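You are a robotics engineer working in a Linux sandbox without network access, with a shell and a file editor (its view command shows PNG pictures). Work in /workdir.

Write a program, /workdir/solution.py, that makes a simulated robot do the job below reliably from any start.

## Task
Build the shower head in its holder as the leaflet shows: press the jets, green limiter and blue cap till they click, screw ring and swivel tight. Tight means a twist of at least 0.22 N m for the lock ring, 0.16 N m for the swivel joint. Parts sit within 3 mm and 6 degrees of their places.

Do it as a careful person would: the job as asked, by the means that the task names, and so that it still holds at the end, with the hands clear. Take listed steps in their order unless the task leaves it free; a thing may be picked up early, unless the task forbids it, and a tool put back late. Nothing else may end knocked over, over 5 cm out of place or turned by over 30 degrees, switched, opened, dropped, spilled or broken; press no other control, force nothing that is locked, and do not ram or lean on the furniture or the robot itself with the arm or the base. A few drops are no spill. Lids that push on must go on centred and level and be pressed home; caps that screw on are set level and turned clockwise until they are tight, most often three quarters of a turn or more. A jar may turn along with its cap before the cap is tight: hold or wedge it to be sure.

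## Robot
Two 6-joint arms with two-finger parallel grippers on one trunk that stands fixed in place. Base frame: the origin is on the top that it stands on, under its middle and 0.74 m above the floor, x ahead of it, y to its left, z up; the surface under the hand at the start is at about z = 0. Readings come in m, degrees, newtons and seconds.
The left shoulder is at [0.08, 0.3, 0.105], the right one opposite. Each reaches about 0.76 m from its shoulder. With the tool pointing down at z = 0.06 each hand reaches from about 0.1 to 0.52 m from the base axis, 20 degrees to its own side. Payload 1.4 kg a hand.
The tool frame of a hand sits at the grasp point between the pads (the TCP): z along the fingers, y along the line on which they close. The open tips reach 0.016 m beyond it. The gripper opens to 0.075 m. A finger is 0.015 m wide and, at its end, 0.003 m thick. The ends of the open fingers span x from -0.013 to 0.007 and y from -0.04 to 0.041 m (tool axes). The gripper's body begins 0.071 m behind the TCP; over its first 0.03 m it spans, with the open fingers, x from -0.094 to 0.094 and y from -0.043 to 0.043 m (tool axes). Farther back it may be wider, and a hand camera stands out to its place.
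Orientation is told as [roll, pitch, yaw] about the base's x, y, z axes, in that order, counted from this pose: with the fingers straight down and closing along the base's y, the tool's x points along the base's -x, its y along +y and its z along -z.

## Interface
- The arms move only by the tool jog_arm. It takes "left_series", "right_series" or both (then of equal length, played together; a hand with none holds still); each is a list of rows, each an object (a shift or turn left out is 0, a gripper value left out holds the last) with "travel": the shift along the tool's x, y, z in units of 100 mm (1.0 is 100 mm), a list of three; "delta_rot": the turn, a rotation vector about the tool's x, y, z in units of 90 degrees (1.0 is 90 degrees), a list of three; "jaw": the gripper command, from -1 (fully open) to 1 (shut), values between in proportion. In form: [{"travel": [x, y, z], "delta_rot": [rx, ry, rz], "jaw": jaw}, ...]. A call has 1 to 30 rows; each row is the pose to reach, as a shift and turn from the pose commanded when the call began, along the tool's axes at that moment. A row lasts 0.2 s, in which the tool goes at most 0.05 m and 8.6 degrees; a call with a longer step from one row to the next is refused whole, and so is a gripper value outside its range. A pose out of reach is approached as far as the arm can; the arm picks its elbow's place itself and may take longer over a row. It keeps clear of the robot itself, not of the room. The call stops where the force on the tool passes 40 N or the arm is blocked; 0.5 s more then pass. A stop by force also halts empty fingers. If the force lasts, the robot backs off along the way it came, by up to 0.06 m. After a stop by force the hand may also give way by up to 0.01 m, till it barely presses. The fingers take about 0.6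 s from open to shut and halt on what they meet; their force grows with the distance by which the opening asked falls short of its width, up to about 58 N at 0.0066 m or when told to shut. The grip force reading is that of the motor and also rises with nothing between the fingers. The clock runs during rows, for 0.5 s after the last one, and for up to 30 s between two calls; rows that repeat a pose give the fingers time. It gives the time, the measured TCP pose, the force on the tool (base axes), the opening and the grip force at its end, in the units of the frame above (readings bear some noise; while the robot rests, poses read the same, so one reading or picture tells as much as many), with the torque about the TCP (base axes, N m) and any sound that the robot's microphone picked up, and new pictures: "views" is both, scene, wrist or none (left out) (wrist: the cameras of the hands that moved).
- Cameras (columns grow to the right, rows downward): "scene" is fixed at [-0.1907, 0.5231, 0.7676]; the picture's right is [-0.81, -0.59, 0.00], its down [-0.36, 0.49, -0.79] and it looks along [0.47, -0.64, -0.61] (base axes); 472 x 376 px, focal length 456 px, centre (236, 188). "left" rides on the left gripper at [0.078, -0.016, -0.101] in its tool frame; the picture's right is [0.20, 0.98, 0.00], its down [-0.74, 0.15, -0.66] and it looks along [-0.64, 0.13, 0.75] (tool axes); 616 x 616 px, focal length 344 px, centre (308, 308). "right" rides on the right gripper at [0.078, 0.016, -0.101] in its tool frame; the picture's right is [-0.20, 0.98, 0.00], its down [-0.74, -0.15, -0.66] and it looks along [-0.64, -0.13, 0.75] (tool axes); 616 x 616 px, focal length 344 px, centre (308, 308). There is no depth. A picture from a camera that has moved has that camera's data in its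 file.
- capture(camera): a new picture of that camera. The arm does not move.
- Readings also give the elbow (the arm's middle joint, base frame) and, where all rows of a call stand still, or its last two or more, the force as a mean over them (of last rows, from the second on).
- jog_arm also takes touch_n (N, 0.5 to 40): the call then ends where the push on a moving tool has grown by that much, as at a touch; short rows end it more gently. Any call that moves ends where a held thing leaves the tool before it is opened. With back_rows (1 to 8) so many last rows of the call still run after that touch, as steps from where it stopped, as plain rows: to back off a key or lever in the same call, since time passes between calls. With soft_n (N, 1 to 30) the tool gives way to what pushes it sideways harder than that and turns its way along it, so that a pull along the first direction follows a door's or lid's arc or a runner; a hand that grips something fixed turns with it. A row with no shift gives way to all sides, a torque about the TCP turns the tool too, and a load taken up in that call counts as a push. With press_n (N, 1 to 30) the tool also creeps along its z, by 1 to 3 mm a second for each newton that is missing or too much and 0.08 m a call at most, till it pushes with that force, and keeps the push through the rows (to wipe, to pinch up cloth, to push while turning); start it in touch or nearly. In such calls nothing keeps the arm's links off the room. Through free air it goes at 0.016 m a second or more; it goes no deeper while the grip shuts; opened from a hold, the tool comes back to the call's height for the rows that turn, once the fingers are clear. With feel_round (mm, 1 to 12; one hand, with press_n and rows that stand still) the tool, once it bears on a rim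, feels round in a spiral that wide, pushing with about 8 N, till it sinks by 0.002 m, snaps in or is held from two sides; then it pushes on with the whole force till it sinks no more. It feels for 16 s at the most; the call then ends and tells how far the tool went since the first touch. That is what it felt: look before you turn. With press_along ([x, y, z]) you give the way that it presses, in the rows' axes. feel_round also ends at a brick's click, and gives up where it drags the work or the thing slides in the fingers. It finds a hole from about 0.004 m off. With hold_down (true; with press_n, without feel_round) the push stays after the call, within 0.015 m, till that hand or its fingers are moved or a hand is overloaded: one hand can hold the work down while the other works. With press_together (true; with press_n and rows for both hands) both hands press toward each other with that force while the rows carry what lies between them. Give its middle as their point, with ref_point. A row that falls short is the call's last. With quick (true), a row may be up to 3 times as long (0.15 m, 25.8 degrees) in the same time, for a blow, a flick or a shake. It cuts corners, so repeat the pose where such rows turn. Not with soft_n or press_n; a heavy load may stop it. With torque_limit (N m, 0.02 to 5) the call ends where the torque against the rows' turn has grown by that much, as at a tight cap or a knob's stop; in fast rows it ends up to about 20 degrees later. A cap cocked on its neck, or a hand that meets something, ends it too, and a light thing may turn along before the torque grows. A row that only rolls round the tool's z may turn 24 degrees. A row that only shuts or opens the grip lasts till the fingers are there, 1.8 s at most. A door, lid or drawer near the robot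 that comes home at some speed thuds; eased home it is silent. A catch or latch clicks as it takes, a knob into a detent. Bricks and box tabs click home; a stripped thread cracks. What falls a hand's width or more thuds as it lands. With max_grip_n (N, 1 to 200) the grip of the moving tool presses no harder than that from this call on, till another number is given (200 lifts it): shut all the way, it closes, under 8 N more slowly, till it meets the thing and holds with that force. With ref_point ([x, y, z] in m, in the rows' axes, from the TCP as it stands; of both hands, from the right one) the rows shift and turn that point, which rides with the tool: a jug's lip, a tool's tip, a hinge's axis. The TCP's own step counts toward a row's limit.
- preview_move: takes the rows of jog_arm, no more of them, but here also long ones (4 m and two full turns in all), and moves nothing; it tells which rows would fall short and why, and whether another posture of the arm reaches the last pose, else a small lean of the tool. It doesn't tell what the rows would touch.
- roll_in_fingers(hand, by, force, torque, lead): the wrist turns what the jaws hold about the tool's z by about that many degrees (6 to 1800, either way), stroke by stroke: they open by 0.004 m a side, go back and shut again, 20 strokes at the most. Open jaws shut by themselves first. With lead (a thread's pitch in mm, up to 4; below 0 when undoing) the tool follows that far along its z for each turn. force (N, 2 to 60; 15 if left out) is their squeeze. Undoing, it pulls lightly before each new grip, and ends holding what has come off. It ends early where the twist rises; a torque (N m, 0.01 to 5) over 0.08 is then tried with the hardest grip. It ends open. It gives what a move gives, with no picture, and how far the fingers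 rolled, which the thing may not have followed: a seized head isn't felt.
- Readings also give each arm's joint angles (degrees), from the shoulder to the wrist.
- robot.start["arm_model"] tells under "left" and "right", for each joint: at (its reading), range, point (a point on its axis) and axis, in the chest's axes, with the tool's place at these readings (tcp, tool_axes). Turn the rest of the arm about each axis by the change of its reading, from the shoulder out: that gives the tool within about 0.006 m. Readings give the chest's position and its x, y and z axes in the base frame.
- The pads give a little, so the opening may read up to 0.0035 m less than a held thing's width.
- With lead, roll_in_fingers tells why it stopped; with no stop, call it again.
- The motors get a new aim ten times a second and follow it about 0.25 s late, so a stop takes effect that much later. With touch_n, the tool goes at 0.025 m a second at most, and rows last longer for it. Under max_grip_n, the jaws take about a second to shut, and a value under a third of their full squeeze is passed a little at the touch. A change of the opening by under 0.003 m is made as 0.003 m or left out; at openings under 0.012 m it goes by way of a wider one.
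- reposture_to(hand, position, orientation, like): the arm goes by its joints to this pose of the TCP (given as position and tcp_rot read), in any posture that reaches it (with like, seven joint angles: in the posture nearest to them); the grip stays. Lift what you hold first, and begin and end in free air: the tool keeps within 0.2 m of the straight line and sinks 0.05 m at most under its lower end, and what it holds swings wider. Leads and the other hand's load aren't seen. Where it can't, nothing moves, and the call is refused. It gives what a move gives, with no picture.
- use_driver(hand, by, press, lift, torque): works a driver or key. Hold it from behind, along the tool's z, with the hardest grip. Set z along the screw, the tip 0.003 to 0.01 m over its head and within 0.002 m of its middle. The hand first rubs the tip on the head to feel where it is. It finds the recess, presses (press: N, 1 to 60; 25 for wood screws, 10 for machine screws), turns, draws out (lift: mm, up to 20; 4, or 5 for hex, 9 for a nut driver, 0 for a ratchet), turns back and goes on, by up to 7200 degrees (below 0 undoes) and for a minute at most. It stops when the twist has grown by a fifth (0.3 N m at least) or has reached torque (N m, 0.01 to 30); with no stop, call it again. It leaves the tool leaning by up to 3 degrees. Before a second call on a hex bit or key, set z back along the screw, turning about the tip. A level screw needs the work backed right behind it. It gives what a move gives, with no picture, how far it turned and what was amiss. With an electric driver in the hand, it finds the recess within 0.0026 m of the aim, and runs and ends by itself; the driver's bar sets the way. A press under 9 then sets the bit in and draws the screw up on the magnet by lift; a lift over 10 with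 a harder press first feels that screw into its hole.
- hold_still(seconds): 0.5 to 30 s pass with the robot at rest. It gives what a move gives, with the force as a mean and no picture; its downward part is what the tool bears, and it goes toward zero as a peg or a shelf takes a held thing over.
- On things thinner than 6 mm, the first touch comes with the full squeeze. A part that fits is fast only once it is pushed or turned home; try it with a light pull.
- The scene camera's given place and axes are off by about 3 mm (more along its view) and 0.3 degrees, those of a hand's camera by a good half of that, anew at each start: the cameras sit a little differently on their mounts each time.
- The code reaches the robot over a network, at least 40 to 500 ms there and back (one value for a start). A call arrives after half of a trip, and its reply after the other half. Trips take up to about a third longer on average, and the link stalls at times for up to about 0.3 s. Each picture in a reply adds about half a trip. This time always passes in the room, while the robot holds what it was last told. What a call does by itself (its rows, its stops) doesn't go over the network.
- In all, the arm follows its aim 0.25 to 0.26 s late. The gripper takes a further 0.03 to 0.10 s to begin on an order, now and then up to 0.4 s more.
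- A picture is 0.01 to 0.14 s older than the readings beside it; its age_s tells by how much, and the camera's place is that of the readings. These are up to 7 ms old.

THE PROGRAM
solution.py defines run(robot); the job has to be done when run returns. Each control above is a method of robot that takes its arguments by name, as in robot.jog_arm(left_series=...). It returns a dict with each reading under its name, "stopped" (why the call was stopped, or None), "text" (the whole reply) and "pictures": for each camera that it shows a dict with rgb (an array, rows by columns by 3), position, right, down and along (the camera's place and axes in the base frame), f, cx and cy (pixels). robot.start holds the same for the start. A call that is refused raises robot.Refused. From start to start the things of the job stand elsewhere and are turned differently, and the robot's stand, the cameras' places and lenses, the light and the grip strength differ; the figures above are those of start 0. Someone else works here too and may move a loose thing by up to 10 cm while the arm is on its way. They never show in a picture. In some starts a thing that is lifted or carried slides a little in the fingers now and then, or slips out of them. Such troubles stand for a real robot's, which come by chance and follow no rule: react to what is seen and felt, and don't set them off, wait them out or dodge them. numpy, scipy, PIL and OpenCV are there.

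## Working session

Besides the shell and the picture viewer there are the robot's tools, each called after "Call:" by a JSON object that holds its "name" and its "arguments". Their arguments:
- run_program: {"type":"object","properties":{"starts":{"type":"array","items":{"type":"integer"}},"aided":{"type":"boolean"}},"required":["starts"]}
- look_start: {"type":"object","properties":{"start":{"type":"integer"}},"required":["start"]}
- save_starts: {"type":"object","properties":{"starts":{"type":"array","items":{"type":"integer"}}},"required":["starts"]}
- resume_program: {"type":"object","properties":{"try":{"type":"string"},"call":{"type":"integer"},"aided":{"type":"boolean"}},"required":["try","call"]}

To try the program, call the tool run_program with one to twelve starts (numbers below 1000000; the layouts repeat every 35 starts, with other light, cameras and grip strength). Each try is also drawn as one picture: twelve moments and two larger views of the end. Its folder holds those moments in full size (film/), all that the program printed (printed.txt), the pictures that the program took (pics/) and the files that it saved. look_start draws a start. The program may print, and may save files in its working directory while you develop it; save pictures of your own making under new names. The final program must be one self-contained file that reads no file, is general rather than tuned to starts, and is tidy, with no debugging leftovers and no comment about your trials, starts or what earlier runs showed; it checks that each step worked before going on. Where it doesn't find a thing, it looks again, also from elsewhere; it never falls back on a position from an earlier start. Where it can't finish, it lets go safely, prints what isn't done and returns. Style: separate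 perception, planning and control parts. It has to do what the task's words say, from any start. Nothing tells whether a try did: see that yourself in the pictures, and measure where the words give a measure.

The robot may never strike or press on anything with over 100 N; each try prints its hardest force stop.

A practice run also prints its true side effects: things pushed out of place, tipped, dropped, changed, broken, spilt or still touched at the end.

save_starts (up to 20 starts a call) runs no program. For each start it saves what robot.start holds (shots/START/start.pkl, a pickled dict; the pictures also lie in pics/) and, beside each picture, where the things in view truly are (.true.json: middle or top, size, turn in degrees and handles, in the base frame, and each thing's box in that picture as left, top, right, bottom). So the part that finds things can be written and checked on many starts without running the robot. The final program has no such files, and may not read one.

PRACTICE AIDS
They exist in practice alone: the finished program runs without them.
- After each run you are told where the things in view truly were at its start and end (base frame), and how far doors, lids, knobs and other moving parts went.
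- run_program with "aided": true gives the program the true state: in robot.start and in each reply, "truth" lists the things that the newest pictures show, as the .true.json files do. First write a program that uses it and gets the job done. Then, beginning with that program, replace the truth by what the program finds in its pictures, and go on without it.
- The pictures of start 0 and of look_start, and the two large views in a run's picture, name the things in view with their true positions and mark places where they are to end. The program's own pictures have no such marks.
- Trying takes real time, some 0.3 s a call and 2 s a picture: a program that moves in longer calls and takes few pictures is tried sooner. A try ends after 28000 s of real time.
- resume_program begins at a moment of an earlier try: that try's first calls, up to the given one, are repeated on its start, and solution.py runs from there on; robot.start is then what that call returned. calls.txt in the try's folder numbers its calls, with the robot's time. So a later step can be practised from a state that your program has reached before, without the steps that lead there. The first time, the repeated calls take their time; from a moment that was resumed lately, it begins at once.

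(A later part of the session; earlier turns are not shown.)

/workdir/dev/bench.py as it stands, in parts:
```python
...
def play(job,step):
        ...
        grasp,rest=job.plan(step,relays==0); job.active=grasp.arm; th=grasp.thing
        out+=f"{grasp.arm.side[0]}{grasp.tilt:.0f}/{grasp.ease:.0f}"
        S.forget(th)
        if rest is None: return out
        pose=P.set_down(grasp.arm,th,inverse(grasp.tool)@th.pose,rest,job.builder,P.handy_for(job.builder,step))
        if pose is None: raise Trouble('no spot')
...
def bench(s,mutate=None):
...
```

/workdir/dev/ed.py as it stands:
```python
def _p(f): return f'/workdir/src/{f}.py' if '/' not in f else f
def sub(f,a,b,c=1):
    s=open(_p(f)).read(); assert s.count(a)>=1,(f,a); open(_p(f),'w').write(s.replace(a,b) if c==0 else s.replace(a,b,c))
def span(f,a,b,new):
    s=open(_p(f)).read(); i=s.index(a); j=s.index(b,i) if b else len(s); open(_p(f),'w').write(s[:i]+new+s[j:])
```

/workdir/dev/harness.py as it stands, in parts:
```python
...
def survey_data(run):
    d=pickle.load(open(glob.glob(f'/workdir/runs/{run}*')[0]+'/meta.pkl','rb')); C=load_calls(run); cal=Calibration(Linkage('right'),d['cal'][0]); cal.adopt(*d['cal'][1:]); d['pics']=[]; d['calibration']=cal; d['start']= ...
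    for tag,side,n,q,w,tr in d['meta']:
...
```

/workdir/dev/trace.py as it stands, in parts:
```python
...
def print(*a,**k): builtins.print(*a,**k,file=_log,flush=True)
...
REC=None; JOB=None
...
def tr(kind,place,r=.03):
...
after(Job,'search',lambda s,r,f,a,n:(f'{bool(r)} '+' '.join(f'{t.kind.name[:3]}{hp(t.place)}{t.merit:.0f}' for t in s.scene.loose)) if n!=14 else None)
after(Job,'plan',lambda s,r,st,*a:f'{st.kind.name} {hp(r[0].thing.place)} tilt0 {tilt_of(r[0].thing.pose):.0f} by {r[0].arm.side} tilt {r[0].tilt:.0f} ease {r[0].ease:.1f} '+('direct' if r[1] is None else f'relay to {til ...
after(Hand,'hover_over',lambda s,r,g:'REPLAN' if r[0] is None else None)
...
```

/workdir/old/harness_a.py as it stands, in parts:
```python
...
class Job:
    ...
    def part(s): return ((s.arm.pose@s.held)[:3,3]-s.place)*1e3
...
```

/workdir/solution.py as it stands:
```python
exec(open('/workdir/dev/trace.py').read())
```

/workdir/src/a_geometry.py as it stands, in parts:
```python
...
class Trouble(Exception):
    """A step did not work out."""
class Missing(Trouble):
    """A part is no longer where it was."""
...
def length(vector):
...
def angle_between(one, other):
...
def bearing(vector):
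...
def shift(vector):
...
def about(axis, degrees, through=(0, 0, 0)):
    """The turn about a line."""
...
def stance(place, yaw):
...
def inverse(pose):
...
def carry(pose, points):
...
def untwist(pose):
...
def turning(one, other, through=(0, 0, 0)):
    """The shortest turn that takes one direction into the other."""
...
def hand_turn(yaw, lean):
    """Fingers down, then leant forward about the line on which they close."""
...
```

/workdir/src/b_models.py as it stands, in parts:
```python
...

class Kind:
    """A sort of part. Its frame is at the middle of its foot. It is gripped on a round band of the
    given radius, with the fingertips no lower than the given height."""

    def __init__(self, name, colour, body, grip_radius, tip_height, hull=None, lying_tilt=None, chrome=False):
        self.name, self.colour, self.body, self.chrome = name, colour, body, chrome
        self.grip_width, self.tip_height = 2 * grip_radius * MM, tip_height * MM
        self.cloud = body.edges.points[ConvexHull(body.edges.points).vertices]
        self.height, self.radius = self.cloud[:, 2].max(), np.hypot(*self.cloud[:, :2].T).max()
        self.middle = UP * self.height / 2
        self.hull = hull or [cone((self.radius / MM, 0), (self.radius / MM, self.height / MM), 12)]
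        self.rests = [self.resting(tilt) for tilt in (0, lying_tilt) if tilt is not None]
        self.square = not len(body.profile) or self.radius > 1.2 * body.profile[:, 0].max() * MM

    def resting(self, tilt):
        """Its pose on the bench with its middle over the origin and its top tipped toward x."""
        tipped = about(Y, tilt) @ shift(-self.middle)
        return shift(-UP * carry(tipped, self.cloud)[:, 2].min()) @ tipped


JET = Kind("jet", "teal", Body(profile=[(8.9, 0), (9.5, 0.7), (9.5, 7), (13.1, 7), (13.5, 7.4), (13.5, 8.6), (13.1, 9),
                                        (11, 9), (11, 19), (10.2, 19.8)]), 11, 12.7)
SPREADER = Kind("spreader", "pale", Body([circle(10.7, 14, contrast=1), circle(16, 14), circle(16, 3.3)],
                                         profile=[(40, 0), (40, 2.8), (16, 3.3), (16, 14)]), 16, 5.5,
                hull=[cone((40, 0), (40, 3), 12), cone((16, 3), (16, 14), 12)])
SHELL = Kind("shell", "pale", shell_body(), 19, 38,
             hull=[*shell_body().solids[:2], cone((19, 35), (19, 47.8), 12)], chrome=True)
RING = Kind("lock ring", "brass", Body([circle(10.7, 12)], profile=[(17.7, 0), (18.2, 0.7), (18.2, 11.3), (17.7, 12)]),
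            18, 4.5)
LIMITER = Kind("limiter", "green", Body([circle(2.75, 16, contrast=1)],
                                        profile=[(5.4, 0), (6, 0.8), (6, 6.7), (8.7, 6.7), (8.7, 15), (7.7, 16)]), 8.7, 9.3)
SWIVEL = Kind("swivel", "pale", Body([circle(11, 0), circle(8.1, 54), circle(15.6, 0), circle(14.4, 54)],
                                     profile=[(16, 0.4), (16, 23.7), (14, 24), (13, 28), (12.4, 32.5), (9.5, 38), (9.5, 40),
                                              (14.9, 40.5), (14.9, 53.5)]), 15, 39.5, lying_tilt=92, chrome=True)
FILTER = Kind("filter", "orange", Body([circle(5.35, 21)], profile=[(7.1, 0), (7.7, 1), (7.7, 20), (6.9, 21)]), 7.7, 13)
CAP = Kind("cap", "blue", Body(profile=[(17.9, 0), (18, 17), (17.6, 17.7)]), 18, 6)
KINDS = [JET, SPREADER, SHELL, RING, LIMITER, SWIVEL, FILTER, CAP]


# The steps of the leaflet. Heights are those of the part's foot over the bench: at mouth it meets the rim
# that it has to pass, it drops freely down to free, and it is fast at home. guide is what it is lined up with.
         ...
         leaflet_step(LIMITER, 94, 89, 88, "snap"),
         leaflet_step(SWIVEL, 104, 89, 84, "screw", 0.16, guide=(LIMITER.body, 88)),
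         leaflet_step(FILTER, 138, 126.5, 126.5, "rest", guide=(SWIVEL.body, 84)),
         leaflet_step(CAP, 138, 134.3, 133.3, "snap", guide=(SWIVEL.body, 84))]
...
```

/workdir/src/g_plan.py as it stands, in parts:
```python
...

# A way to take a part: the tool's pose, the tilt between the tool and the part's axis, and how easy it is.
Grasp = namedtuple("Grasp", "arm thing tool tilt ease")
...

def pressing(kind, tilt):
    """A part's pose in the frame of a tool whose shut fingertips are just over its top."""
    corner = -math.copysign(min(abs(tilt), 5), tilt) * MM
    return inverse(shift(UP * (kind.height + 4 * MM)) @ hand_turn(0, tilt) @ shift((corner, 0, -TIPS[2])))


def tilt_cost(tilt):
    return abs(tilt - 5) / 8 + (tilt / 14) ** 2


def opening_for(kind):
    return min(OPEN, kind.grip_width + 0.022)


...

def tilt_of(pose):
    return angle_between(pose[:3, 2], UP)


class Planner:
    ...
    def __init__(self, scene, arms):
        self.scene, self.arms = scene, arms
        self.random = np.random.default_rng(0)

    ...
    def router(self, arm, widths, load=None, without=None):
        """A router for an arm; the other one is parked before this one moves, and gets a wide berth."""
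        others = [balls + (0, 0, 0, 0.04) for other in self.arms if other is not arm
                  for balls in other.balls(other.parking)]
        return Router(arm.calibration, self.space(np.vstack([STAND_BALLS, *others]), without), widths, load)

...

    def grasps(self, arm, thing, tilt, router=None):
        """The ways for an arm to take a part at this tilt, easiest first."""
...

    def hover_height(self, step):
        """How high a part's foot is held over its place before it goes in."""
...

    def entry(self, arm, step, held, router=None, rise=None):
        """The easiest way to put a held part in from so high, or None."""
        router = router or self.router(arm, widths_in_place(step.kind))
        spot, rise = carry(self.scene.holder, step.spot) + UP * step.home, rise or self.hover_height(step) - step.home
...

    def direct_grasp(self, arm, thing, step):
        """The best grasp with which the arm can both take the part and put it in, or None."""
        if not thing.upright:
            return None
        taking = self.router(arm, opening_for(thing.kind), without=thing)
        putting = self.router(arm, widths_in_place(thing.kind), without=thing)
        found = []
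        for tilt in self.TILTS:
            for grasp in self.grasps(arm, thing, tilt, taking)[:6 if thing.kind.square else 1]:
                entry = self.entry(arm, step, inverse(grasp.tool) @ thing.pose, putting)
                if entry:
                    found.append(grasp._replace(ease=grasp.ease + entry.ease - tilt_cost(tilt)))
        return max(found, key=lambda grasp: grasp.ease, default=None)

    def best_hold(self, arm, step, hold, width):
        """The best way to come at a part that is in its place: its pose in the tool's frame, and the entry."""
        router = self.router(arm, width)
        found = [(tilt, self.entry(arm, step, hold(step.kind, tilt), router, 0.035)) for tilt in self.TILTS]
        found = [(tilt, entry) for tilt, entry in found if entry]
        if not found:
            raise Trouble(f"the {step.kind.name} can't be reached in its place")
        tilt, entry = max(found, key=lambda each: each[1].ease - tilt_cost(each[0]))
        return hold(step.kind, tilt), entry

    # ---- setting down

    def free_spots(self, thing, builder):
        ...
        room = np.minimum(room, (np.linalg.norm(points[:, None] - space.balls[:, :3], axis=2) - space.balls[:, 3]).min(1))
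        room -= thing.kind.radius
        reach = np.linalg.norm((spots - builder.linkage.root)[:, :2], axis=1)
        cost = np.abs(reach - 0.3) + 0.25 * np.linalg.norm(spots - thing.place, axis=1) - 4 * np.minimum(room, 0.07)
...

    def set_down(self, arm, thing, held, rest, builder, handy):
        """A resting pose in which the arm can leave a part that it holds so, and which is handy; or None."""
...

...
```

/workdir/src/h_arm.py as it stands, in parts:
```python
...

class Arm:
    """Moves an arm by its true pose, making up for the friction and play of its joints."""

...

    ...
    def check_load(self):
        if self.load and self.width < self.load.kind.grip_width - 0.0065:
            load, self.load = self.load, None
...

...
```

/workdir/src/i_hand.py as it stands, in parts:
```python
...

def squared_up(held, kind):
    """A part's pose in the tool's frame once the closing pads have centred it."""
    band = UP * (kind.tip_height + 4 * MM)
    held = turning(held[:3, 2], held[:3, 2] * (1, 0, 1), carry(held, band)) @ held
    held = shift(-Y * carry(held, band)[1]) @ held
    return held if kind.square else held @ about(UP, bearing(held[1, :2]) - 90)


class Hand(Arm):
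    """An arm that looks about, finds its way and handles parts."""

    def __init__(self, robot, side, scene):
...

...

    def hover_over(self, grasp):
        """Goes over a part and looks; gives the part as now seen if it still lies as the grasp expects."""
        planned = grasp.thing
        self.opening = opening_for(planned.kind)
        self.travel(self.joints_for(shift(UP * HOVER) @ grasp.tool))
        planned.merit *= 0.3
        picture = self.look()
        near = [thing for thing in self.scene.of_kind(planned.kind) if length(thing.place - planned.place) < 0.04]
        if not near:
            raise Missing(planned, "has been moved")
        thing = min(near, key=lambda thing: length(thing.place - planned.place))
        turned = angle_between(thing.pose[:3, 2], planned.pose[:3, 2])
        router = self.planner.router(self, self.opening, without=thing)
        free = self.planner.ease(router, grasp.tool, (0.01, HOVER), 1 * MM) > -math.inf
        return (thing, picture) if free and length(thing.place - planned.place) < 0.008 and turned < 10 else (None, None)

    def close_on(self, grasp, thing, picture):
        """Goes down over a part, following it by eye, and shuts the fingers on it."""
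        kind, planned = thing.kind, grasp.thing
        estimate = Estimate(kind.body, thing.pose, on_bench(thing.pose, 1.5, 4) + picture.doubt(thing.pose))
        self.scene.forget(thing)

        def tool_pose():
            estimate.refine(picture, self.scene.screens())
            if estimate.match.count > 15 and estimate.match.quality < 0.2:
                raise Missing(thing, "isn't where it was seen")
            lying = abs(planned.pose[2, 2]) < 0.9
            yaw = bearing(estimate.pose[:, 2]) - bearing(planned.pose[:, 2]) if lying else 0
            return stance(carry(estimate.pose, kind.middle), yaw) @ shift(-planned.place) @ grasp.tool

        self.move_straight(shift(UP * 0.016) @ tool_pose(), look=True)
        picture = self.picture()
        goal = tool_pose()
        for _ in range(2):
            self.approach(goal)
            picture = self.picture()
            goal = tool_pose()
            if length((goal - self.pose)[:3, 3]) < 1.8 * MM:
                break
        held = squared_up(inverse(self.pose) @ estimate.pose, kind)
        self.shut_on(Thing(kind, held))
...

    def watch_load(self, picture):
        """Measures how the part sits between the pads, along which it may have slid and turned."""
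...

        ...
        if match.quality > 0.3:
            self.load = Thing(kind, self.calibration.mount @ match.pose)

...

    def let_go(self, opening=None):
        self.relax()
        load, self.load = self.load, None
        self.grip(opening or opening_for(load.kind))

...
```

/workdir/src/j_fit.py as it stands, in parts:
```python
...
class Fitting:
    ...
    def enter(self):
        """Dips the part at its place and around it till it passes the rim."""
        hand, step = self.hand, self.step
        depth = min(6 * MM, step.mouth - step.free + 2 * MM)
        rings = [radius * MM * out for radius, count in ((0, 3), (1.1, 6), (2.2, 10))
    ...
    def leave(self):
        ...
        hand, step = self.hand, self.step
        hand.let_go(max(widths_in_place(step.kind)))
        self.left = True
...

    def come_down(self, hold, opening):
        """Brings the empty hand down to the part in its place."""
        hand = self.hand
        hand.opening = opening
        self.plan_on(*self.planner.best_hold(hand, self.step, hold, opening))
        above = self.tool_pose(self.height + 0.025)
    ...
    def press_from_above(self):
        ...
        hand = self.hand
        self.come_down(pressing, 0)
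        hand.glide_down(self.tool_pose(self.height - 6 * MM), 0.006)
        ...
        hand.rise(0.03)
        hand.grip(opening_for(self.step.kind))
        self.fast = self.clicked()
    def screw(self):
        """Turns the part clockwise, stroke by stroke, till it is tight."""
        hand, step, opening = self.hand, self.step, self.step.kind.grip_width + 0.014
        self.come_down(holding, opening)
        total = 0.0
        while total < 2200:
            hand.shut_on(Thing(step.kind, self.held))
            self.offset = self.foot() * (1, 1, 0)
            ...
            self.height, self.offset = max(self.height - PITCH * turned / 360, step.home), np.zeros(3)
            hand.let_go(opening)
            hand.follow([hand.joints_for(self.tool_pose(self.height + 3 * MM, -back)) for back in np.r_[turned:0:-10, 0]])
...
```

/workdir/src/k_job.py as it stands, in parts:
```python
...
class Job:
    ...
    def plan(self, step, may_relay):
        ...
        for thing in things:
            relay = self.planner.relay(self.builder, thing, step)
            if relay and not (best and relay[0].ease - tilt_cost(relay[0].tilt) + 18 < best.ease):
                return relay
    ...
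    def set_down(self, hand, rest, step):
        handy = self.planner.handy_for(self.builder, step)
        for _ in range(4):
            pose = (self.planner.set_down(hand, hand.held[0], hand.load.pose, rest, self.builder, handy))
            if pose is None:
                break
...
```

```bash
cd /workdir; export OMP_NUM_THREADS=1; cat > /tmp/e.py <<'E'
exec(open('/workdir/dev/ed.py').read())
# ---- models
span('b_models','class Kind:','# The steps of the leaflet','''class Kind:
    """A sort of part. Its frame is at the middle of its foot.

    grip: the radius of the band by which it is put in, and the least height of the fingertips.
    waist: the radius and the height of a band by which it can be taken from below.
    tilts: how far its axis may be from upright when it rests, the usual ones first.
    """

    def __init__(self, name, colour, body, grip, waist=None, tilts=((0,), ()), hull=None, chrome=False):
        self.name, self.colour, self.body, self.chrome = name, colour, body, chrome
        self.grip_width, self.tip_height, self.waist = 2 * grip[0] * MM, grip[1] * MM, waist
        self.cloud = body.edges.points[ConvexHull(body.edges.points).vertices]
        self.height, self.radius = self.cloud[:, 2].max(), np.hypot(*self.cloud[:, :2].T).max()
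        self.middle = UP * self.height / 2
        self.hull = hull or [cone((self.radius / MM, 0), (self.radius / MM, self.height / MM), 12)]
        self.usual_rests = [self.resting(tilt) for tilt in tilts[0]]
        self.rests = self.usual_rests + [self.resting(tilt) for tilt in tilts[1]]
        self.square = not len(body.profile) or self.radius > 1.2 * body.profile[:, 0].max() * MM

    def resting(self, tilt):
        """Its pose on the bench with its middle over the origin and its top tipped toward x."""
        tipped = about(Y, tilt) @ shift(-self.middle)
        return shift(-UP * carry(tipped, self.cloud)[:, 2].min()) @ tipped


JET_BODY = Body(profile=[(8.9, 0), (9.5, 0.7), (9.5, 7), (13.1, 7), (13.5, 7.4), (13.5, 8.6), (13.1, 9), (11, 9),
                         (11, 19), (10.2, 19.8)])
SPREADER_BODY = Body([circle(10.7, 14, contrast=1), circle(16, 14), circle(16, 3.3)],
                     profile=[(40, 0), (40, 2.8), (16, 3.3), (16, 14)])
SHELL_BODY = shell_body()
RING_BODY = Body([circle(10.7, 12)], profile=[(17.7, 0), (18.2, 0.7), (18.2, 11.3), (17.7, 12)])
LIMITER_BODY = Body([circle(2.75, 16, contrast=1)],
                    profile=[(5.4, 0), (6, 0.8), (6, 6.7), (8.7, 6.7), (8.7, 15), (7.7, 16)])
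SWIVEL_BODY = Body([circle(11, 0), circle(8.1, 54), circle(15.6, 0), circle(14.4, 54)],
                   profile=[(16, 0.4), (16, 23.7), (14, 24), (13, 28), (12.4, 32.5), (9.5, 38), (9.5, 40),
                            (14.9, 40.5), (14.9, 53.5)])
FILTER_BODY = Body([circle(5.35, 21)], profile=[(7.1, 0), (7.7, 1), (7.7, 20), (6.9, 21)])
CAP_BODY = Body(profile=[(17.9, 0), (18, 17), (17.6, 17.7)])

JET = Kind("jet", "teal", JET_BODY, (11, 12.7), (13.5, 7), ((0,), (104, 180)))
SPREADER = Kind("spreader", "pale", SPREADER_BODY, (16, 5.5),
                hull=[cone((40, 0), (40, 3), 12), cone((16, 3), (16, 14), 12)])
SHELL = Kind("shell", "pale", SHELL_BODY, (19, 38),
             hull=[*SHELL_BODY.solids[:2], cone((19, 35), (19, 47.8), 12)], chrome=True)
RING = Kind("lock ring", "brass", RING_BODY, (18, 4.5), (18, 6), ((0,), (90,)))
LIMITER = Kind("limiter", "green", LIMITER_BODY, (8.7, 9.3), (8.7, 8), ((0,), (90, 180)))
SWIVEL = Kind("swivel", "pale", SWIVEL_BODY, (15, 39.5), (16, 12), ((0, 92), (180,)), chrome=True)
FILTER = Kind("filter", "orange", FILTER_BODY, (7.7, 13), (7.7, 8), ((0,), (90, 180)))
CAP = Kind("cap", "blue", CAP_BODY, (18, 6), (18, 7), ((0,), (90, 180)))
KINDS = [JET, SPREADER, SHELL, RING, LIMITER, SWIVEL, FILTER, CAP]


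''')
sub('b_models','LIMITER.body, 88','LIMITER_BODY, 88'); sub('b_models','SWIVEL.body, 84','SWIVEL_BODY, 84',0)
# ---- planning
span('g_plan','# A way to take a part:','def pressing','''# A way to hold a part: its pose in the tool's frame, its width between the pads, and its tilt to the fingers.
Hold = namedtuple("Hold", "pose width tilt")
# A way to take a part: with which hold, at which pose of the tool, and how easy that is.
Grasp = namedtuple("Grasp", "arm thing hold tool ease")
# A way to put a part in: its yaw, how far it can be turned clockwise from there, and how easy that is.
Entry = namedtuple("Entry", "yaw stroke ease")


def side_hold(height, width, tilt, depth):
    """The axis of a part crosses the pads at this height and depth, tilted about the closing line."""
    return Hold(inverse(shift(UP * height) @ hand_turn(0, tilt) @ shift((0, 0, -depth))), width, tilt)


def holding(kind, tilt, depth=10 * MM):
    """The hold by which a part is put in."""
    angle = math.radians(tilt)
    height = kind.tip_height + (6 * abs(math.cos(angle)) + 5.5 * abs(math.sin(angle))) * MM
    return side_hold(height, kind.grip_width, tilt, depth)


def holds_between(kind, one, other):
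    """The holds with which a part can be taken from one resting pose and left in another."""
    holds = [holding(kind, tilt) for tilt in range(-48, 57, 8)]
    if max(tilt_of(one), tilt_of(other)) > 20:
        holds, depths = [], (10 * MM, 13.5 * MM)
        for tilt, depth in itertools.product(range(-156, 157, 8), depths):
            holds += [holding(kind, tilt, depth)] * (abs(tilt) < 110)
            holds += [side_hold(kind.waist[1] * MM, 2 * kind.waist[0] * MM, tilt, depth)] * (abs(tilt) > 70)
        for tilt, depth, end in itertools.product(range(-45, 46, 15), depths, (90, -90)):
            endwise = about(Y, tilt) @ about(X, end) @ about(UP, 90) @ shift(-kind.middle)
            holds.append(Hold(shift(UP * depth) @ endwise, kind.height, tilt))
    return [hold for hold in holds if all(tool_poses(rest, hold) for rest in (one, other))]


''')
span('g_plan','def pressing','def tilt_cost','''def pressing(kind, tilt):
    """The shut fingertips just over a part's top, told as a hold."""
    corner = -math.copysign(min(abs(tilt), 5), tilt) * MM
    tool = shift(UP * (kind.height + 4 * MM)) @ hand_turn(0, tilt) @ shift((corner, 0, -TIPS[2]))
    return Hold(inverse(tool), 0, tilt)


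''')
span('g_plan','def opening_for','def tilt_of','''def opened(width):
    return min(OPEN, width + 0.016)


def spins(pose):
    """The pose turned about the part's own axis in all the ways that keep its y axis level."""
    if abs(pose[2, 2]) > 0.9:
        return [pose @ about(UP, spin) for spin in range(0, 360, 12)]
    level = math.degrees(math.atan2(pose[2, 1], pose[2, 0]))
    return [pose @ about(UP, level + spin) for spin in (0, 180)]


def tool_poses(pose, hold):
    """The poses in which a tool that points down well enough has a resting part in this hold."""
    back = inverse(hold.pose)
    return [tool for tool in (spun @ back for spun in spins(pose)) if tool[2, 2] < -0.55 and abs(tool[2, 1]) < 0.1]


''')
sub('g_plan','''        """A router for an arm; the other one is parked before this one moves, and gets a wide berth."""
        others = [balls + (0, 0, 0, 0.04) for other in self.arms if other is not arm
                  for balls in other.balls(other.parking)]''','''        """A router for an arm; the other one is parked before this one moves, and gets a wide berth."""
        others = [balls + (0, 0, 0, berth) for other in self.arms if other is not arm
                  for balls, berth in zip(other.balls(other.parking), (0.04, 0.04, 0))]''')
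span('g_plan','    def grasps(self','    def hover_height','''    def grasps(self, arm, thing, holds, former=None):
        """The ways for an arm to take a part with these holds, easiest first. former is where it is till then."""
        routers = {width: self.router(arm, (width, opened(width)), without=former or thing)
                   for width in {hold.width for hold in holds}}
        found = []
        for hold in holds:
            router = routers[hold.width]
            for tool in tool_poses(thing.pose, hold):
                ease = self.ease(router, tool, (0.01, HOVER), 2 * MM)
                if ease > -math.inf:
                    ease -= self.blindness(router, tool, thing.place, HOVER) + self.mistrust(arm, tool)
                    found.append(Grasp(arm, thing, hold, tool, ease))
        return sorted(found, key=lambda grasp: -grasp.ease)

    def mistrust(self, arm, tool):
        """What it costs that grasps like this one have come to nothing."""
        steps = [untwist(inverse(failure.tool) @ tool) for failure in self.failures if failure.arm is arm]
        return sum(5 for step in steps if length(step[:3]) < 0.02 and length(step[3:]) < 0.4)

''')
sub('g_plan','''        self.scene, self.arms = scene, arms
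''','''        self.scene, self.arms, self.failures = scene, arms, []
''')
sub('g_plan','self.router(arm, widths_in_place(step.kind))','self.router(arm, (step.kind.grip_width, opened(step.kind.grip_width)))')
span('g_plan','    def direct_grasp','    # ---- setting down','''    def direct_grasp(self, arm, thing, step):
        """The best grasp with which the arm can both take the part and put it in, or None."""
        if not thing.upright:
            return None
        kind, found = thing.kind, []
        router = self.router(arm, (kind.grip_width, opened(kind.grip_width)), without=thing)
        for tilt in self.TILTS:
            for grasp in self.grasps(arm, thing, [holding(kind, tilt)])[:6 if kind.square else 1]:
                entry = self.entry(arm, step, inverse(grasp.tool) @ thing.pose, router)
                if entry:
                    found.append(grasp._replace(ease=grasp.ease + entry.ease - tilt_cost(tilt)))
        return max(found, key=lambda grasp: grasp.ease, default=None)

    def best_hold(self, arm, step, way):
        """The best hold of a sort (holding or pressing) on a part that is in its place, and the entry for it."""
        holds = [way(step.kind, tilt) for tilt in self.TILTS]
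        router = self.router(arm, holds[0].width and opened(holds[0].width))
        found = [(hold, self.entry(arm, step, hold.pose, router, 0.035)) for hold in holds]
        found = [(hold, entry) for hold, entry in found if entry]
        if not found:
            raise Trouble(f"the {step.kind.name} can't be reached in its place")
        return max(found, key=lambda each: each[1].ease - tilt_cost(each[0].tilt))

''')
sub('g_plan','''        room -= thing.kind.radius
''','''        room -= max(thing.kind.radius, thing.kind.height / 2)
''')
span('g_plan','    def set_down(self','','''    def handy(self, builder, step, thing, former):
        """Whether the building arm gets on easily with a part that rests so: puts it in, or turns it further up."""
        kind = thing.kind
        if thing.upright:
            return any(self.grasps(builder, thing, [hold], former) and self.entry(builder, step, hold.pose)
                       for hold in (holding(kind, tilt) for tilt in self.TILTS))
        better = max((rest for rest in kind.rests if tilt_of(rest) < tilt_of(thing.pose) - 20), key=tilt_of)
        grasps = self.grasps(builder, thing, holds_between(kind, thing.pose, better), former)
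        return bool(grasps) and grasps[0].ease > 16

    def set_down(self, arm, thing, hold, rest, builder, step=None):
        """A resting pose in which the arm can leave a part that it holds so, handy for a step; or None."""
        router, tried = self.router(arm, (hold.width, opened(hold.width)), without=thing), 0
        lying, back = abs(rest[2, 2]) < 0.9, inverse(hold.pose)
        for spot in self.free_spots(thing, builder)[:300]:
            poses = [stance(spot, yaw) @ spun for yaw in range(0, 360, 20) for spun in (spins(rest) if lying else [rest])]
            eases = np.array([self.ease(router, pose @ back, (0.01, HOVER), 8 * MM) if (pose @ back)[2, 2] < 0
                              else -math.inf for pose in poses])
            order = [index for index in np.argsort(-eases) if eases[index] > -math.inf]
            for index in order if lying or thing.kind.square else order[:1]:
                if step is None or self.handy(builder, step, Thing(thing.kind, poses[index]), thing):
                    return poses[index]
            tried += bool(order)
            if tried > 6:
                break
        return None

    def relay(self, builder, thing, step):
        """A grasp and a resting pose that bring a part nearer to being put in, or None. Easy grasps come first."""
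        rests = sorted((rest for rest in thing.kind.rests if tilt_of(rest) < tilt_of(thing.pose) + 20), key=tilt_of)
        choices = []
        for (rank, rest), arm in itertools.product(enumerate(rests), self.able):
            grasps = self.grasps(arm, thing, holds_between(thing.kind, thing.pose, rest))
            scores = [grasp.ease - angle_between(grasp.tool[:3, 2], -UP) / 12 - 150 * carry(grasp.hold.pose, thing.kind.middle)[2]
                      * 0 - 9 * rank + 2 * (arm is builder) for grasp in grasps]
            choices += sorted(zip(scores, grasps, itertools.repeat(rest)), key=lambda choice: -choice[0])[:4]
        for _, grasp, rest in sorted(choices, key=lambda choice: -choice[0]):
            hold = grasp.hold._replace(pose=inverse(grasp.tool) @ thing.pose) if thing.kind.square else grasp.hold
            if self.set_down(grasp.arm, thing, hold, rest, builder, step) is not None:
                return grasp, rest
        return None
''')
sub('g_plan',''' - 150 * carry(grasp.hold.pose, thing.kind.middle)[2]
                      * 0 - 9 * rank + 2 * (arm is builder) for grasp in grasps]''',''' - 9 * rank + 2 * (arm is builder)
                      for grasp in grasps]''')
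sub('k_job','relay[0].ease - tilt_cost(relay[0].tilt) + 18','relay[0].ease - tilt_cost(relay[0].hold.tilt) + 18')
sub('dev/bench.py','grasp.tilt','grasp.hold.tilt')
sub('dev/bench.py','P.set_down(grasp.arm,th,inverse(grasp.tool)@th.pose,rest,job.builder,P.handy_for(job.builder,step))','P.set_down(grasp.arm,th,grasp.hold._replace(pose=inverse(grasp.tool)@th.pose) if th.kind.square else grasp.hold,rest,job.builder,step)')
sub('dev/bench.py','''/{grasp.ease:.0f}"''','''{'e'*(grasp.hold.width==th.kind.height)}/{grasp.ease:.0f}"''')
E
python3 /tmp/e.py; cat > dev/bench2.sh <<'E'
#!/bin/bash
export OMP_NUM_THREADS=1; cd /workdir
python3 dev/bench.py "($1)[0::2]" > /tmp/b0.txt 2>&1 &  python3 dev/bench.py "($1)[1::2]" > /tmp/b1.txt 2>&1; wait; cat /tmp/b0.txt /tmp/b1.txt
E
chmod +x dev/bench2.sh; time dev/bench2.sh '2,3,6,16,17,19,20,22,23,25,29,30,13,4'
```

```text
Traceback (most recent call last):
  File "/workdir/dev/bench.py", line 43, in <module>
    l,b=bench(s); print(s,' | '.join(l),*['\n     '+x for x in b],flush=True)
        ~~~~~^^^
  File "/workdir/dev/bench.py", line 36, in bench
    try: line_.append(play(job,step))
                      ~~~~^^^^^^^^^^
  File "/workdir/dev/bench.py", line 23, in play
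    out+=f"{grasp.arm.side[0]}{grasp.hold.tilt:.0f}{'e'*(grasp.hold.width==th.kind.height)}/{grasp.ease:.0f}"
                                                    ~~~^^~~~~~~~~~~~~~~~~~~~~~~~~~~~~~~~~~
TypeError: can't multiply sequence by non-int of type 'numpy.bool'
Traceback (most recent call last):
  File "/workdir/dev/bench.py", line 43, in <module>
    l,b=bench(s); print(s,' | '.join(l),*['\n     '+x for x in b],flush=True)
        ~~~~~^^^
  File "/workdir/dev/bench.py", line 36, in bench
    try: line_.append(play(job,step))
                      ~~~~^^^^^^^^^^
  File "/workdir/dev/bench.py", line 23, in play
    out+=f"{grasp.arm.side[0]}{grasp.hold.tilt:.0f}{'e'*(grasp.hold.width==th.kind.height)}/{grasp.ease:.0f}"
                                                    ~~~^^~~~~~~~~~~~~~~~~~~~~~~~~~~~~~~~~~
TypeError: can't multiply sequence by non-int of type 'numpy.bool'
real	0m4.839s
user	0m8.550s
sys	0m0.214s
```

```bash
cd /workdir; sed -i "s/'e'\*(grasp.hold.width==th.kind.height)/'e'*int(grasp.hold.width==th.kind.height)/" dev/bench.py; time dev/bench2.sh '2,3,6,16,17,19,20,22,23,25,29,30,13,4'
```

```text
2 r10/51 | r10/48 | r38/37 | r-20/35 | r10/41 | r10/46 | r-52/22>0 r10/56 | r10/45
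6 r10/51 | r10/46 | r38/38 | l0/25>0 r0/50 | l0/25>0 r10/41 | r10/43 | r10/50 | r10/51 | r0e/26>92 r-52/22>0 r20/54 | r20/43 | l0/26>0 r20/44
17 r10/51 | r10/47 | r30/43 | l0/27>0 r0/50 | r10/39 | r10/44 | r10/50 | r10/51 | r-92/24>92 r-52/27>0 r20/54 | l8/25>0 r20/46 | r20/40
20 r0/53 | r0/50 | r0/47 | l48/16>0 r0/53 | r10/42 | r20/40 | r0/48 | r10/51 | r-15e/25>92 r-52/23>0 r10/56 | r20/48 | r10/44
23 r0/51 | r10/42 | r38/38 | l0/26>0 r0/50 | r10/38 | r10/43 | r10/50 | r10/49 | r92/26>92 r0e/26>92 r52/22>0 r20/54 | r20/46 | r20/42
29 r0/52 | r0/49 | r0/46 | r10/47 | r30/33 | r10/47 | r10/50 | r10/51 | FAIL | r20/45 | r20/43 
     swivel (-185 -6)/92@-102 loops
13 r0/52 | r0/51 | r0/49 | r10/48 | l16/23>0 r10/42 | r10/45 | r0/52 | r52/17>0 r10/56 | r10/46 | r20/42
3 r10/50 | r0/48 | r30/44 | l0/26>0 r0/50 | l0/24>0 r10/41 | r10/43 | r-32/13>0 r10/50 | r10/51 | r0e/25>92 r52/21>0 r20/54 | r20/45 | r20/42
16 r10/49 | l30/45 | l0/48 | l10/46 | l10/37 | r20/42 | r20/45 | r10/47 | r15e/24>92 r-52/22>0 r20/51 | l20/44 | l20/41
19 l0/49 | l30/45 | l0/47 | l10/44 | l10/38 | r20/41 | r10/46 | r10/48 | r-76/20>92 r-52/27>0 r20/51 | l20/44 | l20/41
22 r0/53 | r0/51 | r0/50 | l48/18>0 r0/52 | r10/41 | r10/45 | r10/51 | r92/25>92 r0e/26>92 r52/22>0 r10/56 | r10/47 | l24/24>0 r10/45
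25 r0/49 | r0/46 | r0/46 | r32/25>0 r10/49 | r38/32 | r10/47 | r10/50 | r92/25>92 r52/22>0 r20/52 | r20/46 | r20/43
30 r10/49 | l30/45 | l0/48 | l10/47 | l20/36 | r20/40 | r10/45 | r10/48 | r108/16>92 r0e/26>92 r52/22>0 r20/51 | r20/46 | l20/40
4 r10/51 | r0/49 | r38/40 | l0/26>0 r0/50 | r20/35 | r10/42 | r0/45 | r10/51 | r-52/22>0 r20/54 | l30/38 | l30/36
real	1m59.754s
user	3m57.550s
sys	0m0.230s
```

```bash
cd /workdir; export OMP_NUM_THREADS=1; cat > /tmp/e.py <<'E'
exec(open('/workdir/dev/ed.py').read())
sub('b_models','((0,), (104, 180))','((0,), (104, 58, 180))')
sub('b_models','(8.7, 8), ((0,), (90, 180))','(8.7, 8), ((0,), (90, 65, 180))')
sub('b_models','''    tilts: how far its axis may be from upright when it rests, the usual ones first.''','''    tilts: how far its axis is from upright as it usually rests, and as it may rest after a fall.''')
sub('g_plan','''        better = max((rest for rest in kind.rests if tilt_of(rest) < tilt_of(thing.pose) - 20), key=tilt_of)
        grasps = self.grasps(builder, thing, holds_between(kind, thing.pose, better), former)''','''        grasps = self.grasps(builder, thing, holds_between(kind, thing.pose, kind.rests[0]), former)''')
sub('g_plan','puts it in, or turns it further up.','puts it in, or stands it up.')
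span('g_plan','    def relay(self','        for _, grasp, rest in sorted(choices','''    def relay(self, builder, thing, step, bonus):
        """A grasp and a resting pose that bring a part nearer to being put in, or None.
        Standing it up is worth the bonus in ease."""
        choices = []
        for rest, arm in itertools.product(thing.kind.rests[:1 if thing.upright else 2], self.able):
            grasps = self.grasps(arm, thing, holds_between(thing.kind, thing.pose, rest))
            extra = bonus * (tilt_of(rest) < 20) + 2 * (arm is builder)
            scores = [grasp.ease - angle_between(grasp.tool[:3, 2], -UP) / 12 + extra for grasp in grasps]
            choices += sorted(zip(scores, grasps, itertools.repeat(rest)), key=lambda choice: -choice[0])[:4]
''')
sub('g_plan','''            hold = grasp.hold._replace(pose=inverse(grasp.tool) @ thing.pose) if thing.kind.square else grasp.hold
            if self.set_down(grasp.arm, thing, hold, rest, builder, step) is not None:''','''            if self.set_down(grasp.arm, thing, grasp.hold, rest, builder, step) is not None:''')
sub('g_plan','''                    found.append(Grasp(arm, thing, hold, tool, ease))''','''                    exact = hold._replace(pose=inverse(tool) @ thing.pose) if thing.kind.square else hold
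                    found.append(Grasp(arm, thing, exact, tool, ease))''')
sub('g_plan','self.entry(arm, step, inverse(grasp.tool) @ thing.pose, router)','self.entry(arm, step, grasp.hold.pose, router)')
sub('dev/bench.py','grasp.hold._replace(pose=inverse(grasp.tool)@th.pose) if th.kind.square else grasp.hold','grasp.hold')
sub('k_job','self.planner.relay(self.builder, thing, step)','self.planner.relay(self.builder, thing, step, 11 if may_relay else 30)')
# ---- arm and hand
sub('h_arm','''class Arm:
''','''# What a hand holds, with its pose in the tool's frame and its width between the pads.
Load = namedtuple("Load", "kind pose width")


class Arm:
''')
sub('h_arm','self.width < self.load.kind.grip_width - 0.0065','self.width < 0.008')
span('i_hand','def squared_up','class Hand','''def squared_up(held, kind):
    """A part's pose in the tool's frame once the closing pads have centred it."""
    if abs(held[1, 2]) > 0.7:
        return shift(-Y * carry(held, kind.middle)[1]) @ held
    band = UP * carry(inverse(held), 0.012 * UP)[2]
    held = turning(held[:3, 2], held[:3, 2] * (1, 0, 1), carry(held, band)) @ held
    held = shift(-Y * carry(held, band)[1]) @ held
    return held if kind.square else held @ about(UP, bearing(held[1, :2]) - 90)


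''')
span('i_hand','    def hover_over','    def watch_load','''    def hover_over(self, grasp):
        """Goes over a part and looks; gives the part as now seen if it still lies as the grasp expects."""
        planned = grasp.thing
        self.opening = opened(grasp.hold.width)
        self.travel(self.joints_for(shift(UP * HOVER) @ grasp.tool))
        planned.merit *= 0.3
        picture = self.look()
        near = [thing for thing in self.scene.of_kind(planned.kind) if length(thing.place - planned.place) < 0.04]
        if not near:
            raise Missing(planned, "has been moved")
        thing = min(near, key=lambda thing: length(thing.place - planned.place))
        turned = angle_between(thing.pose[:3, 2], planned.pose[:3, 2])
        router = self.planner.router(self, self.opening, without=thing)
        free = self.planner.ease(router, grasp.tool, (0.01, HOVER), 0) > -math.inf
        return (thing, picture) if free and length(thing.place - planned.place) < 0.008 and turned < 10 else (None, None)

    def close_on(self, grasp, thing, picture):
        """Goes down over a part, following it by eye, and shuts the fingers on it."""
        kind, planned = thing.kind, grasp.thing
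        estimate = Estimate(kind.body, thing.pose, on_bench(thing.pose, 1.5, 4) + picture.doubt(thing.pose))
        self.scene.forget(thing)

        def tool_pose():
            estimate.refine(picture, self.scene.screens())
            if estimate.match.count > 15 and estimate.match.quality < 0.2:
                raise Missing(thing, "isn't where it was seen")
            lying = abs(planned.pose[2, 2]) < 0.9
            yaw = bearing(estimate.pose[:, 2]) - bearing(planned.pose[:, 2]) if lying else 0
            return stance(carry(estimate.pose, kind.middle), yaw) @ shift(-planned.place) @ grasp.tool

        self.move_straight(shift(UP * 0.016) @ tool_pose(), look=True)
        picture = self.picture()
        goal = tool_pose()
        for _ in range(2):
            self.approach(goal)
            picture = self.picture()
            goal = tool_pose()
            if length((goal - self.pose)[:3, 3]) < 1.8 * MM:
                break
        held = squared_up(inverse(self.pose) @ estimate.pose, kind)
        self.shut_on(Load(kind, held, grasp.hold.width), 4 * MM if thing.upright else 7 * MM)

    def shut_on(self, load, tolerance=4 * MM):
        """Shuts the fingers and checks by their opening that they hold the load; the pads give a little."""
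        self.grip(0)
        if abs(self.width + 1.5 * MM - load.width) > tolerance:
            self.grip(opened(load.width))
            raise Missing(Thing(load.kind, self.pose @ load.pose), "wasn't gripped as planned")
        self.load = load._replace(width=max(load.width, self.width + 1.5 * MM))

''')
sub('i_hand','self.load = Thing(kind, self.calibration.mount @ match.pose)','self.load = self.load._replace(pose=self.calibration.mount @ match.pose)')
sub('i_hand','''    def let_go(self, opening=None):
        self.relax()
        load, self.load = self.load, None
        self.grip(opening or opening_for(load.kind))''','''    def let_go(self):
        self.relax()
        load, self.load = self.load, None
        self.grip(opened(load.width))''')
sub('j_fit','hand.let_go(max(widths_in_place(step.kind)))','hand.let_go()')
sub('j_fit','''    def come_down(self, hold, opening):
        """Brings the empty hand down to the part in its place."""
        hand = self.hand
        hand.opening = opening
        self.plan_on(*self.planner.best_hold(hand, self.step, hold, opening))''','''    def come_down(self, way):
        """Brings the empty hand down to the part in its place, for holding or for pressing it."""
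        hand = self.hand
        hold, entry = self.planner.best_hold(hand, self.step, way)
        hand.opening = hold.width and opened(hold.width)
        self.plan_on(hold.pose, entry)''')
sub('j_fit','self.come_down(pressing, 0)','self.come_down(pressing)')
sub('j_fit','hand.grip(opening_for(self.step.kind))','hand.grip(opened(self.step.kind.grip_width))')
sub('j_fit','''        hand, step, opening = self.hand, self.step, self.step.kind.grip_width + 0.014
        self.come_down(holding, opening)''','''        hand, step = self.hand, self.step
        self.come_down(holding)''')
sub('j_fit','hand.shut_on(Thing(step.kind, self.held))','hand.shut_on(Load(step.kind, self.held, step.kind.grip_width))')
sub('j_fit','hand.let_go(opening)','hand.let_go()')
sub('k_job','''        handy = self.planner.handy_for(self.builder, step)
        for _ in range(4):
            pose = (self.planner.set_down(hand, hand.held[0], hand.load.pose, rest, self.builder, handy))
''','''        for _ in range(4):
            pose = self.planner.set_down(hand, hand.held[0], hand.load, rest, self.builder, step)
''')
sub('dev/trace.py','tilt {r[0].tilt:.0f}','tilt {r[0].hold.tilt:.0f} w {r[0].hold.width*1e3:.0f}')
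E
python3 /tmp/e.py; grep -n "opening_for\|widths_in_place" src/*.py; time dev/bench2.sh '22,23,29,30'
cat > dev/topple.py <<'E'
"""dev: lays each small part down and turns it over, taking pictures with the truth"""
exec(open('/workdir/dev/trace.py').read())
def _go(robot):
    job=Job(robot); job.get_ready(); P=job.planner; S=job.scene; hand=job.use(job.builder); meta=[]
    def shots(thing,tag):
        for yaw,lean,dist in ((0,10,.2),(60,20,.2),(-60,20,.2),(20,0,.33)):
            j=P.view(P.router(hand,OPEN),thing.place,dist,yaw,lean,(0.03,0.02))
            if j is not None:
                hand.opening=OPEN; hand.travel(j); hand.calibrate(hand.picture())
                meta.append((REC.n,tag,thing.kind.name,thing.pose,hand.joints,hand.width,hand.calibration.values,hand.calibration.covariance))
        pickle.dump((S.holder,S.leaflet,hand.side,hand.calibration.mount,meta),open('meta.pkl','wb'))
    def move(thing,rest):
        for g in P.grasps(hand,thing,holds_between(thing.kind,thing.pose,rest))[:8]:
            if P.set_down(hand,thing,g.hold,rest,hand) is not None: break
        else: print('no way',thing.kind.name,tilt_of(thing.pose),tilt_of(rest)); return None
        hand.opening=opened(g.hold.width); hand.travel(hand.joints_for(shift(UP*HOVER)@g.tool))
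        print('tilt',g.hold.tilt,g.ease); hand.close_on(g,thing,hand.picture()); hand.lift()
        pose=P.set_down(hand,hand.held[0],hand.load,rest,hand)
        hand.travel(hand.joints_for(shift(UP*.035)@pose@inverse(hand.load.pose)))
        look=hand.look; hand.look=lambda:None; hand.put_down(pose); hand.look=look
        return S.loose[-1]
    for kind,tilts in ((JET,(104,180)),(JET,(58,)),(LIMITER,(65,90,180)),(FILTER,(90,180)),(CAP,(90,180)),(RING,(90,)),(SWIVEL,(180,))):
        things=[t for t in S.of_kind(kind) if t.upright or kind is SWIVEL]
        thing=min(things,key=lambda t:abs(length(t.place-hand.linkage.root)-.3))
        try:
            for tilt in tilts:
                thing=move(thing,kind.resting(tilt))
                if not thing: break
                shots(thing,tilt); print('   truth',tr(kind,thing.place,.1))
        except Trouble as e: print('trouble',e); hand.rise(HOVER)
_run=_go
E
echo "exec(open('/workdir/dev/topple.py').read())" > solution.py
```

```text
22 r0/53 | r0/51 | r0/50 | l48/18>0 r0/52 | r10/41 | r10/45 | r10/51 | r92/25>92 r52/19>0 r10/56 | r10/47 | l24/24>0 r10/45
29 r0/52 | r0/50 | r0/46 | r10/47 | r30/33 | r10/47 | r10/50 | r10/51 | r0e/26>92 r52/17>0 r10/55 | r20/45 | r20/43
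23 r0/51 | r10/42 | r38/39 | l0/26>0 r0/50 | r10/38 | r10/43 | r10/51 | r10/49 | r92/26>92 r52/19>0 r20/54 | r20/46 | r20/43
30 r10/49 | l30/45 | l0/48 | l10/46 | l20/35 | r20/40 | r10/45 | r10/48 | r108/16>92 r52/20>0 r20/51 | r20/45 | l20/40
real	0m34.600s
user	1m8.469s
sys	0m0.143s
```

Call:
{"name": "run_program", "arguments": {"starts": [18,21], "aided": true}}

```text
start 18: the program ran to its end; ended at 122 s after 38 calls; force stops 0; side effects: none; picture: runs/035_start18/film.png
truly, at the start (base frame, m): water spreader middle [0.291, 0.082, 0.007], turned -106.0 degrees; back shell middle [0.327, -0.649, 0.024], turned -5.0 degrees; grit filter middle [0.252, -0.099, 0.011], turned -1.0 degrees; jet insert middle [0.472, -0.317, 0.01], turned 177.0 degrees; jet insert middle [0.34, -0.027, 0.01], turned 34.0 degrees; jet insert middle [0.432, -0.168, 0.01], turned -76.0 degrees; jet insert middle [0.411, -0.001, 0.01], turned 146.0 degrees; lock ring middle [0.234, -0.419, 0.006], turned -162.0 degrees; flow limiter middle [0.179, -0.552, 0.008], turned -127.0 degrees; swivel joint middle [0.154, -0.356, 0.016], turned -60.0 degrees; dust cap middle [0.236, -0.169, 0.009], turned 133.0 degrees; shower face plate middle [0.36, -0.308, 0.053], turned -90.0 degrees; leaflet middle [0.615, -0.281, 0.133], turned -92.0 degrees
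truly, at the end (base frame, m): water spreader middle [0.291, 0.082, 0.007], turned -106.0 degrees; back shell middle [0.327, -0.649, 0.024], turned -5.0 degrees; grit filter middle [0.252, -0.099, 0.011], turned -1.0 degrees; jet insert middle [0.472, -0.317, 0.01], turned 177.0 degrees; jet insert middle [0.191, -0.019, 0.013], turned -22.0 degrees; jet insert middle [0.432, -0.168, 0.01], turned -76.0 degrees; jet insert middle [0.411, -0.001, 0.01], turned 146.0 degrees; lock ring middle [0.234, -0.419, 0.006], turned -162.0 degrees; flow limiter middle [0.179, -0.552, 0.008], turned -127.0 degrees; swivel joint middle [0.154, -0.356, 0.016], turned -60.0 degrees; dust cap middle [0.236, -0.169, 0.009], turned 133.0 degrees; shower face plate middle [0.36, -0.308, 0.053], turned -90.0 degrees

start 21: the program ran to its end; ended at 129 s after 37 calls; force stops 0; side effects: none; picture: runs/035_start21/film.png
truly, at the start (base frame, m): water spreader middle [0.443, 0.031, 0.007], turned 99.0 degrees; back shell middle [0.316, -0.639, 0.024], turned 87.0 degrees; grit filter middle [0.266, 0.013, 0.011], turned 127.0 degrees; jet insert middle [0.199, -0.062, 0.01], turned 35.0 degrees; jet insert middle [0.23, -0.165, 0.01], turned -108.0 degrees; jet insert middle [0.185, -0.349, 0.01], turned 158.0 degrees; jet insert middle [0.172, 0.066, 0.01], turned -114.0 degrees; lock ring middle [0.273, -0.485, 0.006], turned -152.0 degrees; flow limiter middle [0.44, -0.38, 0.008], turned 94.0 degrees; swivel joint middle [0.45, -0.229, 0.016], turned 85.0 degrees; dust cap middle [0.313, -0.151, 0.009], turned 136.0 degrees; shower face plate middle [0.31, -0.308, 0.053], turned -90.0 degrees; leaflet middle [0.596, -0.297, 0.133], turned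 -89.0 degrees
truly, at the end (base frame, m): water spreader middle [0.443, 0.031, 0.007], turned 99.0 degrees; back shell middle [0.316, -0.639, 0.024], turned 87.0 degrees; grit filter middle [0.266, 0.013, 0.011], turned 127.0 degrees; jet insert middle [0.191, -0.048, 0.013], turned 6.0 degrees; jet insert middle [0.23, -0.165, 0.01], turned -108.0 degrees; jet insert middle [0.185, -0.349, 0.01], turned 158.0 degrees; jet insert middle [0.172, 0.066, 0.01], turned -114.0 degrees; lock ring middle [0.273, -0.485, 0.006], turned -152.0 degrees; flow limiter middle [0.44, -0.38, 0.008], turned 94.0 degrees; swivel joint middle [0.45, -0.229, 0.016], turned 85.0 degrees; dust cap middle [0.313, -0.151, 0.009], turned 136.0 degrees; shower face plate middle [0.31, -0.308, 0.053], turned -90.0 degrees; leaflet middle [0.596, -0.297, 0.133], turned -89.0 degrees
```

```bash
cd /workdir; cut -c1-200 runs/035_start18/log.txt | tail -12
```

```text
no way jet 0.02698504764500724 104.0
tilt 44 26.370520846643032
#28 close_on (14.3 -0.0 28.8) ax(-39.3 0.0) q0.93/87 w 0.0203
#29   load (13.0 -0.1 28.1) ax(-39.2 0.2) d(-1.4 -0.1 -0.7) 0.3deg q0.97/65 0.97 w 0.0203
#34 put_down (-178 290 8) now jet(-171 291 13)10/58 T(-169 301 13)/59
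   truth T(-169 301 13)/59
Traceback (most recent call last):
  File "<string>", line 84, in run
  File "<string>", line 24, in _go
ValueError: min() iterable argument is empty

cpu 44
```

```bash
cd /workdir; export OMP_NUM_THREADS=1; cat > /tmp/t.py <<'E'
exec(open('/workdir/dev/harness.py').read())
for kind in (JET,LIMITER,FILTER,CAP,RING,SWIVEL):
    for rest in kind.rests:
        ok=[]
        for tilt in range(-178,180,2):
            for name,hold in (('top',holding(kind,tilt,.0135)),('waist',side_hold(kind.waist[1]*MM,2*kind.waist[0]*MM,tilt,.0135))):
                if (name=='top' and abs(tilt)>=110) or (name=='waist' and abs(tilt)<=70): continue
                B=hand_balls('right',opened(hold.width),None)
                for p in spins(rest)[:2]:
                    tool=p@inverse(hold.pose)
                    if tool[2,2]<0 and (carry(tool,B[:,:3])[:,2]-B[:,3]).min()>.0015: ok.append(tilt)
        ok=sorted(set(ok)); runs=[(a,) for a in ok if a-2 not in ok]; ends=[a for a in ok if a+2 not in ok]
        print(kind.name,round(tilt_of(rest)),[(a[0],b) for a,b in zip(runs,ends)])
E
python3 /tmp/t.py
```

```text
jet 0 [(-50, 54)]
jet 104 [(-150, -54), (60, 156)]
jet 58 [(-106, -6), (10, 108)]
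jet 180 [(-178, -130), (134, 178)]
limiter 0 [(-48, 52)]
limiter 90 [(-134, -40), (46, 140)]
limiter 65 [(-108, -14), (20, 114)]
limiter 180 [(-178, -130), (136, 178)]
filter 0 [(-50, 54)]
filter 90 [(-132, -42), (48, 138)]
filter 180 [(-178, -128), (134, 178)]
cap 0 [(-46, 52)]
cap 90 [(-138, -38), (42, 142)]
cap 180 [(-178, -130), (136, 178)]
lock ring 0 [(-46, 50)]
lock ring 90 [(-138, -36), (42, 144)]
swivel 0 [(-62, 64)]
swivel 92 [(-140, -40), (46, 144)]
swivel 180 [(-178, -118), (120, 178)]
```

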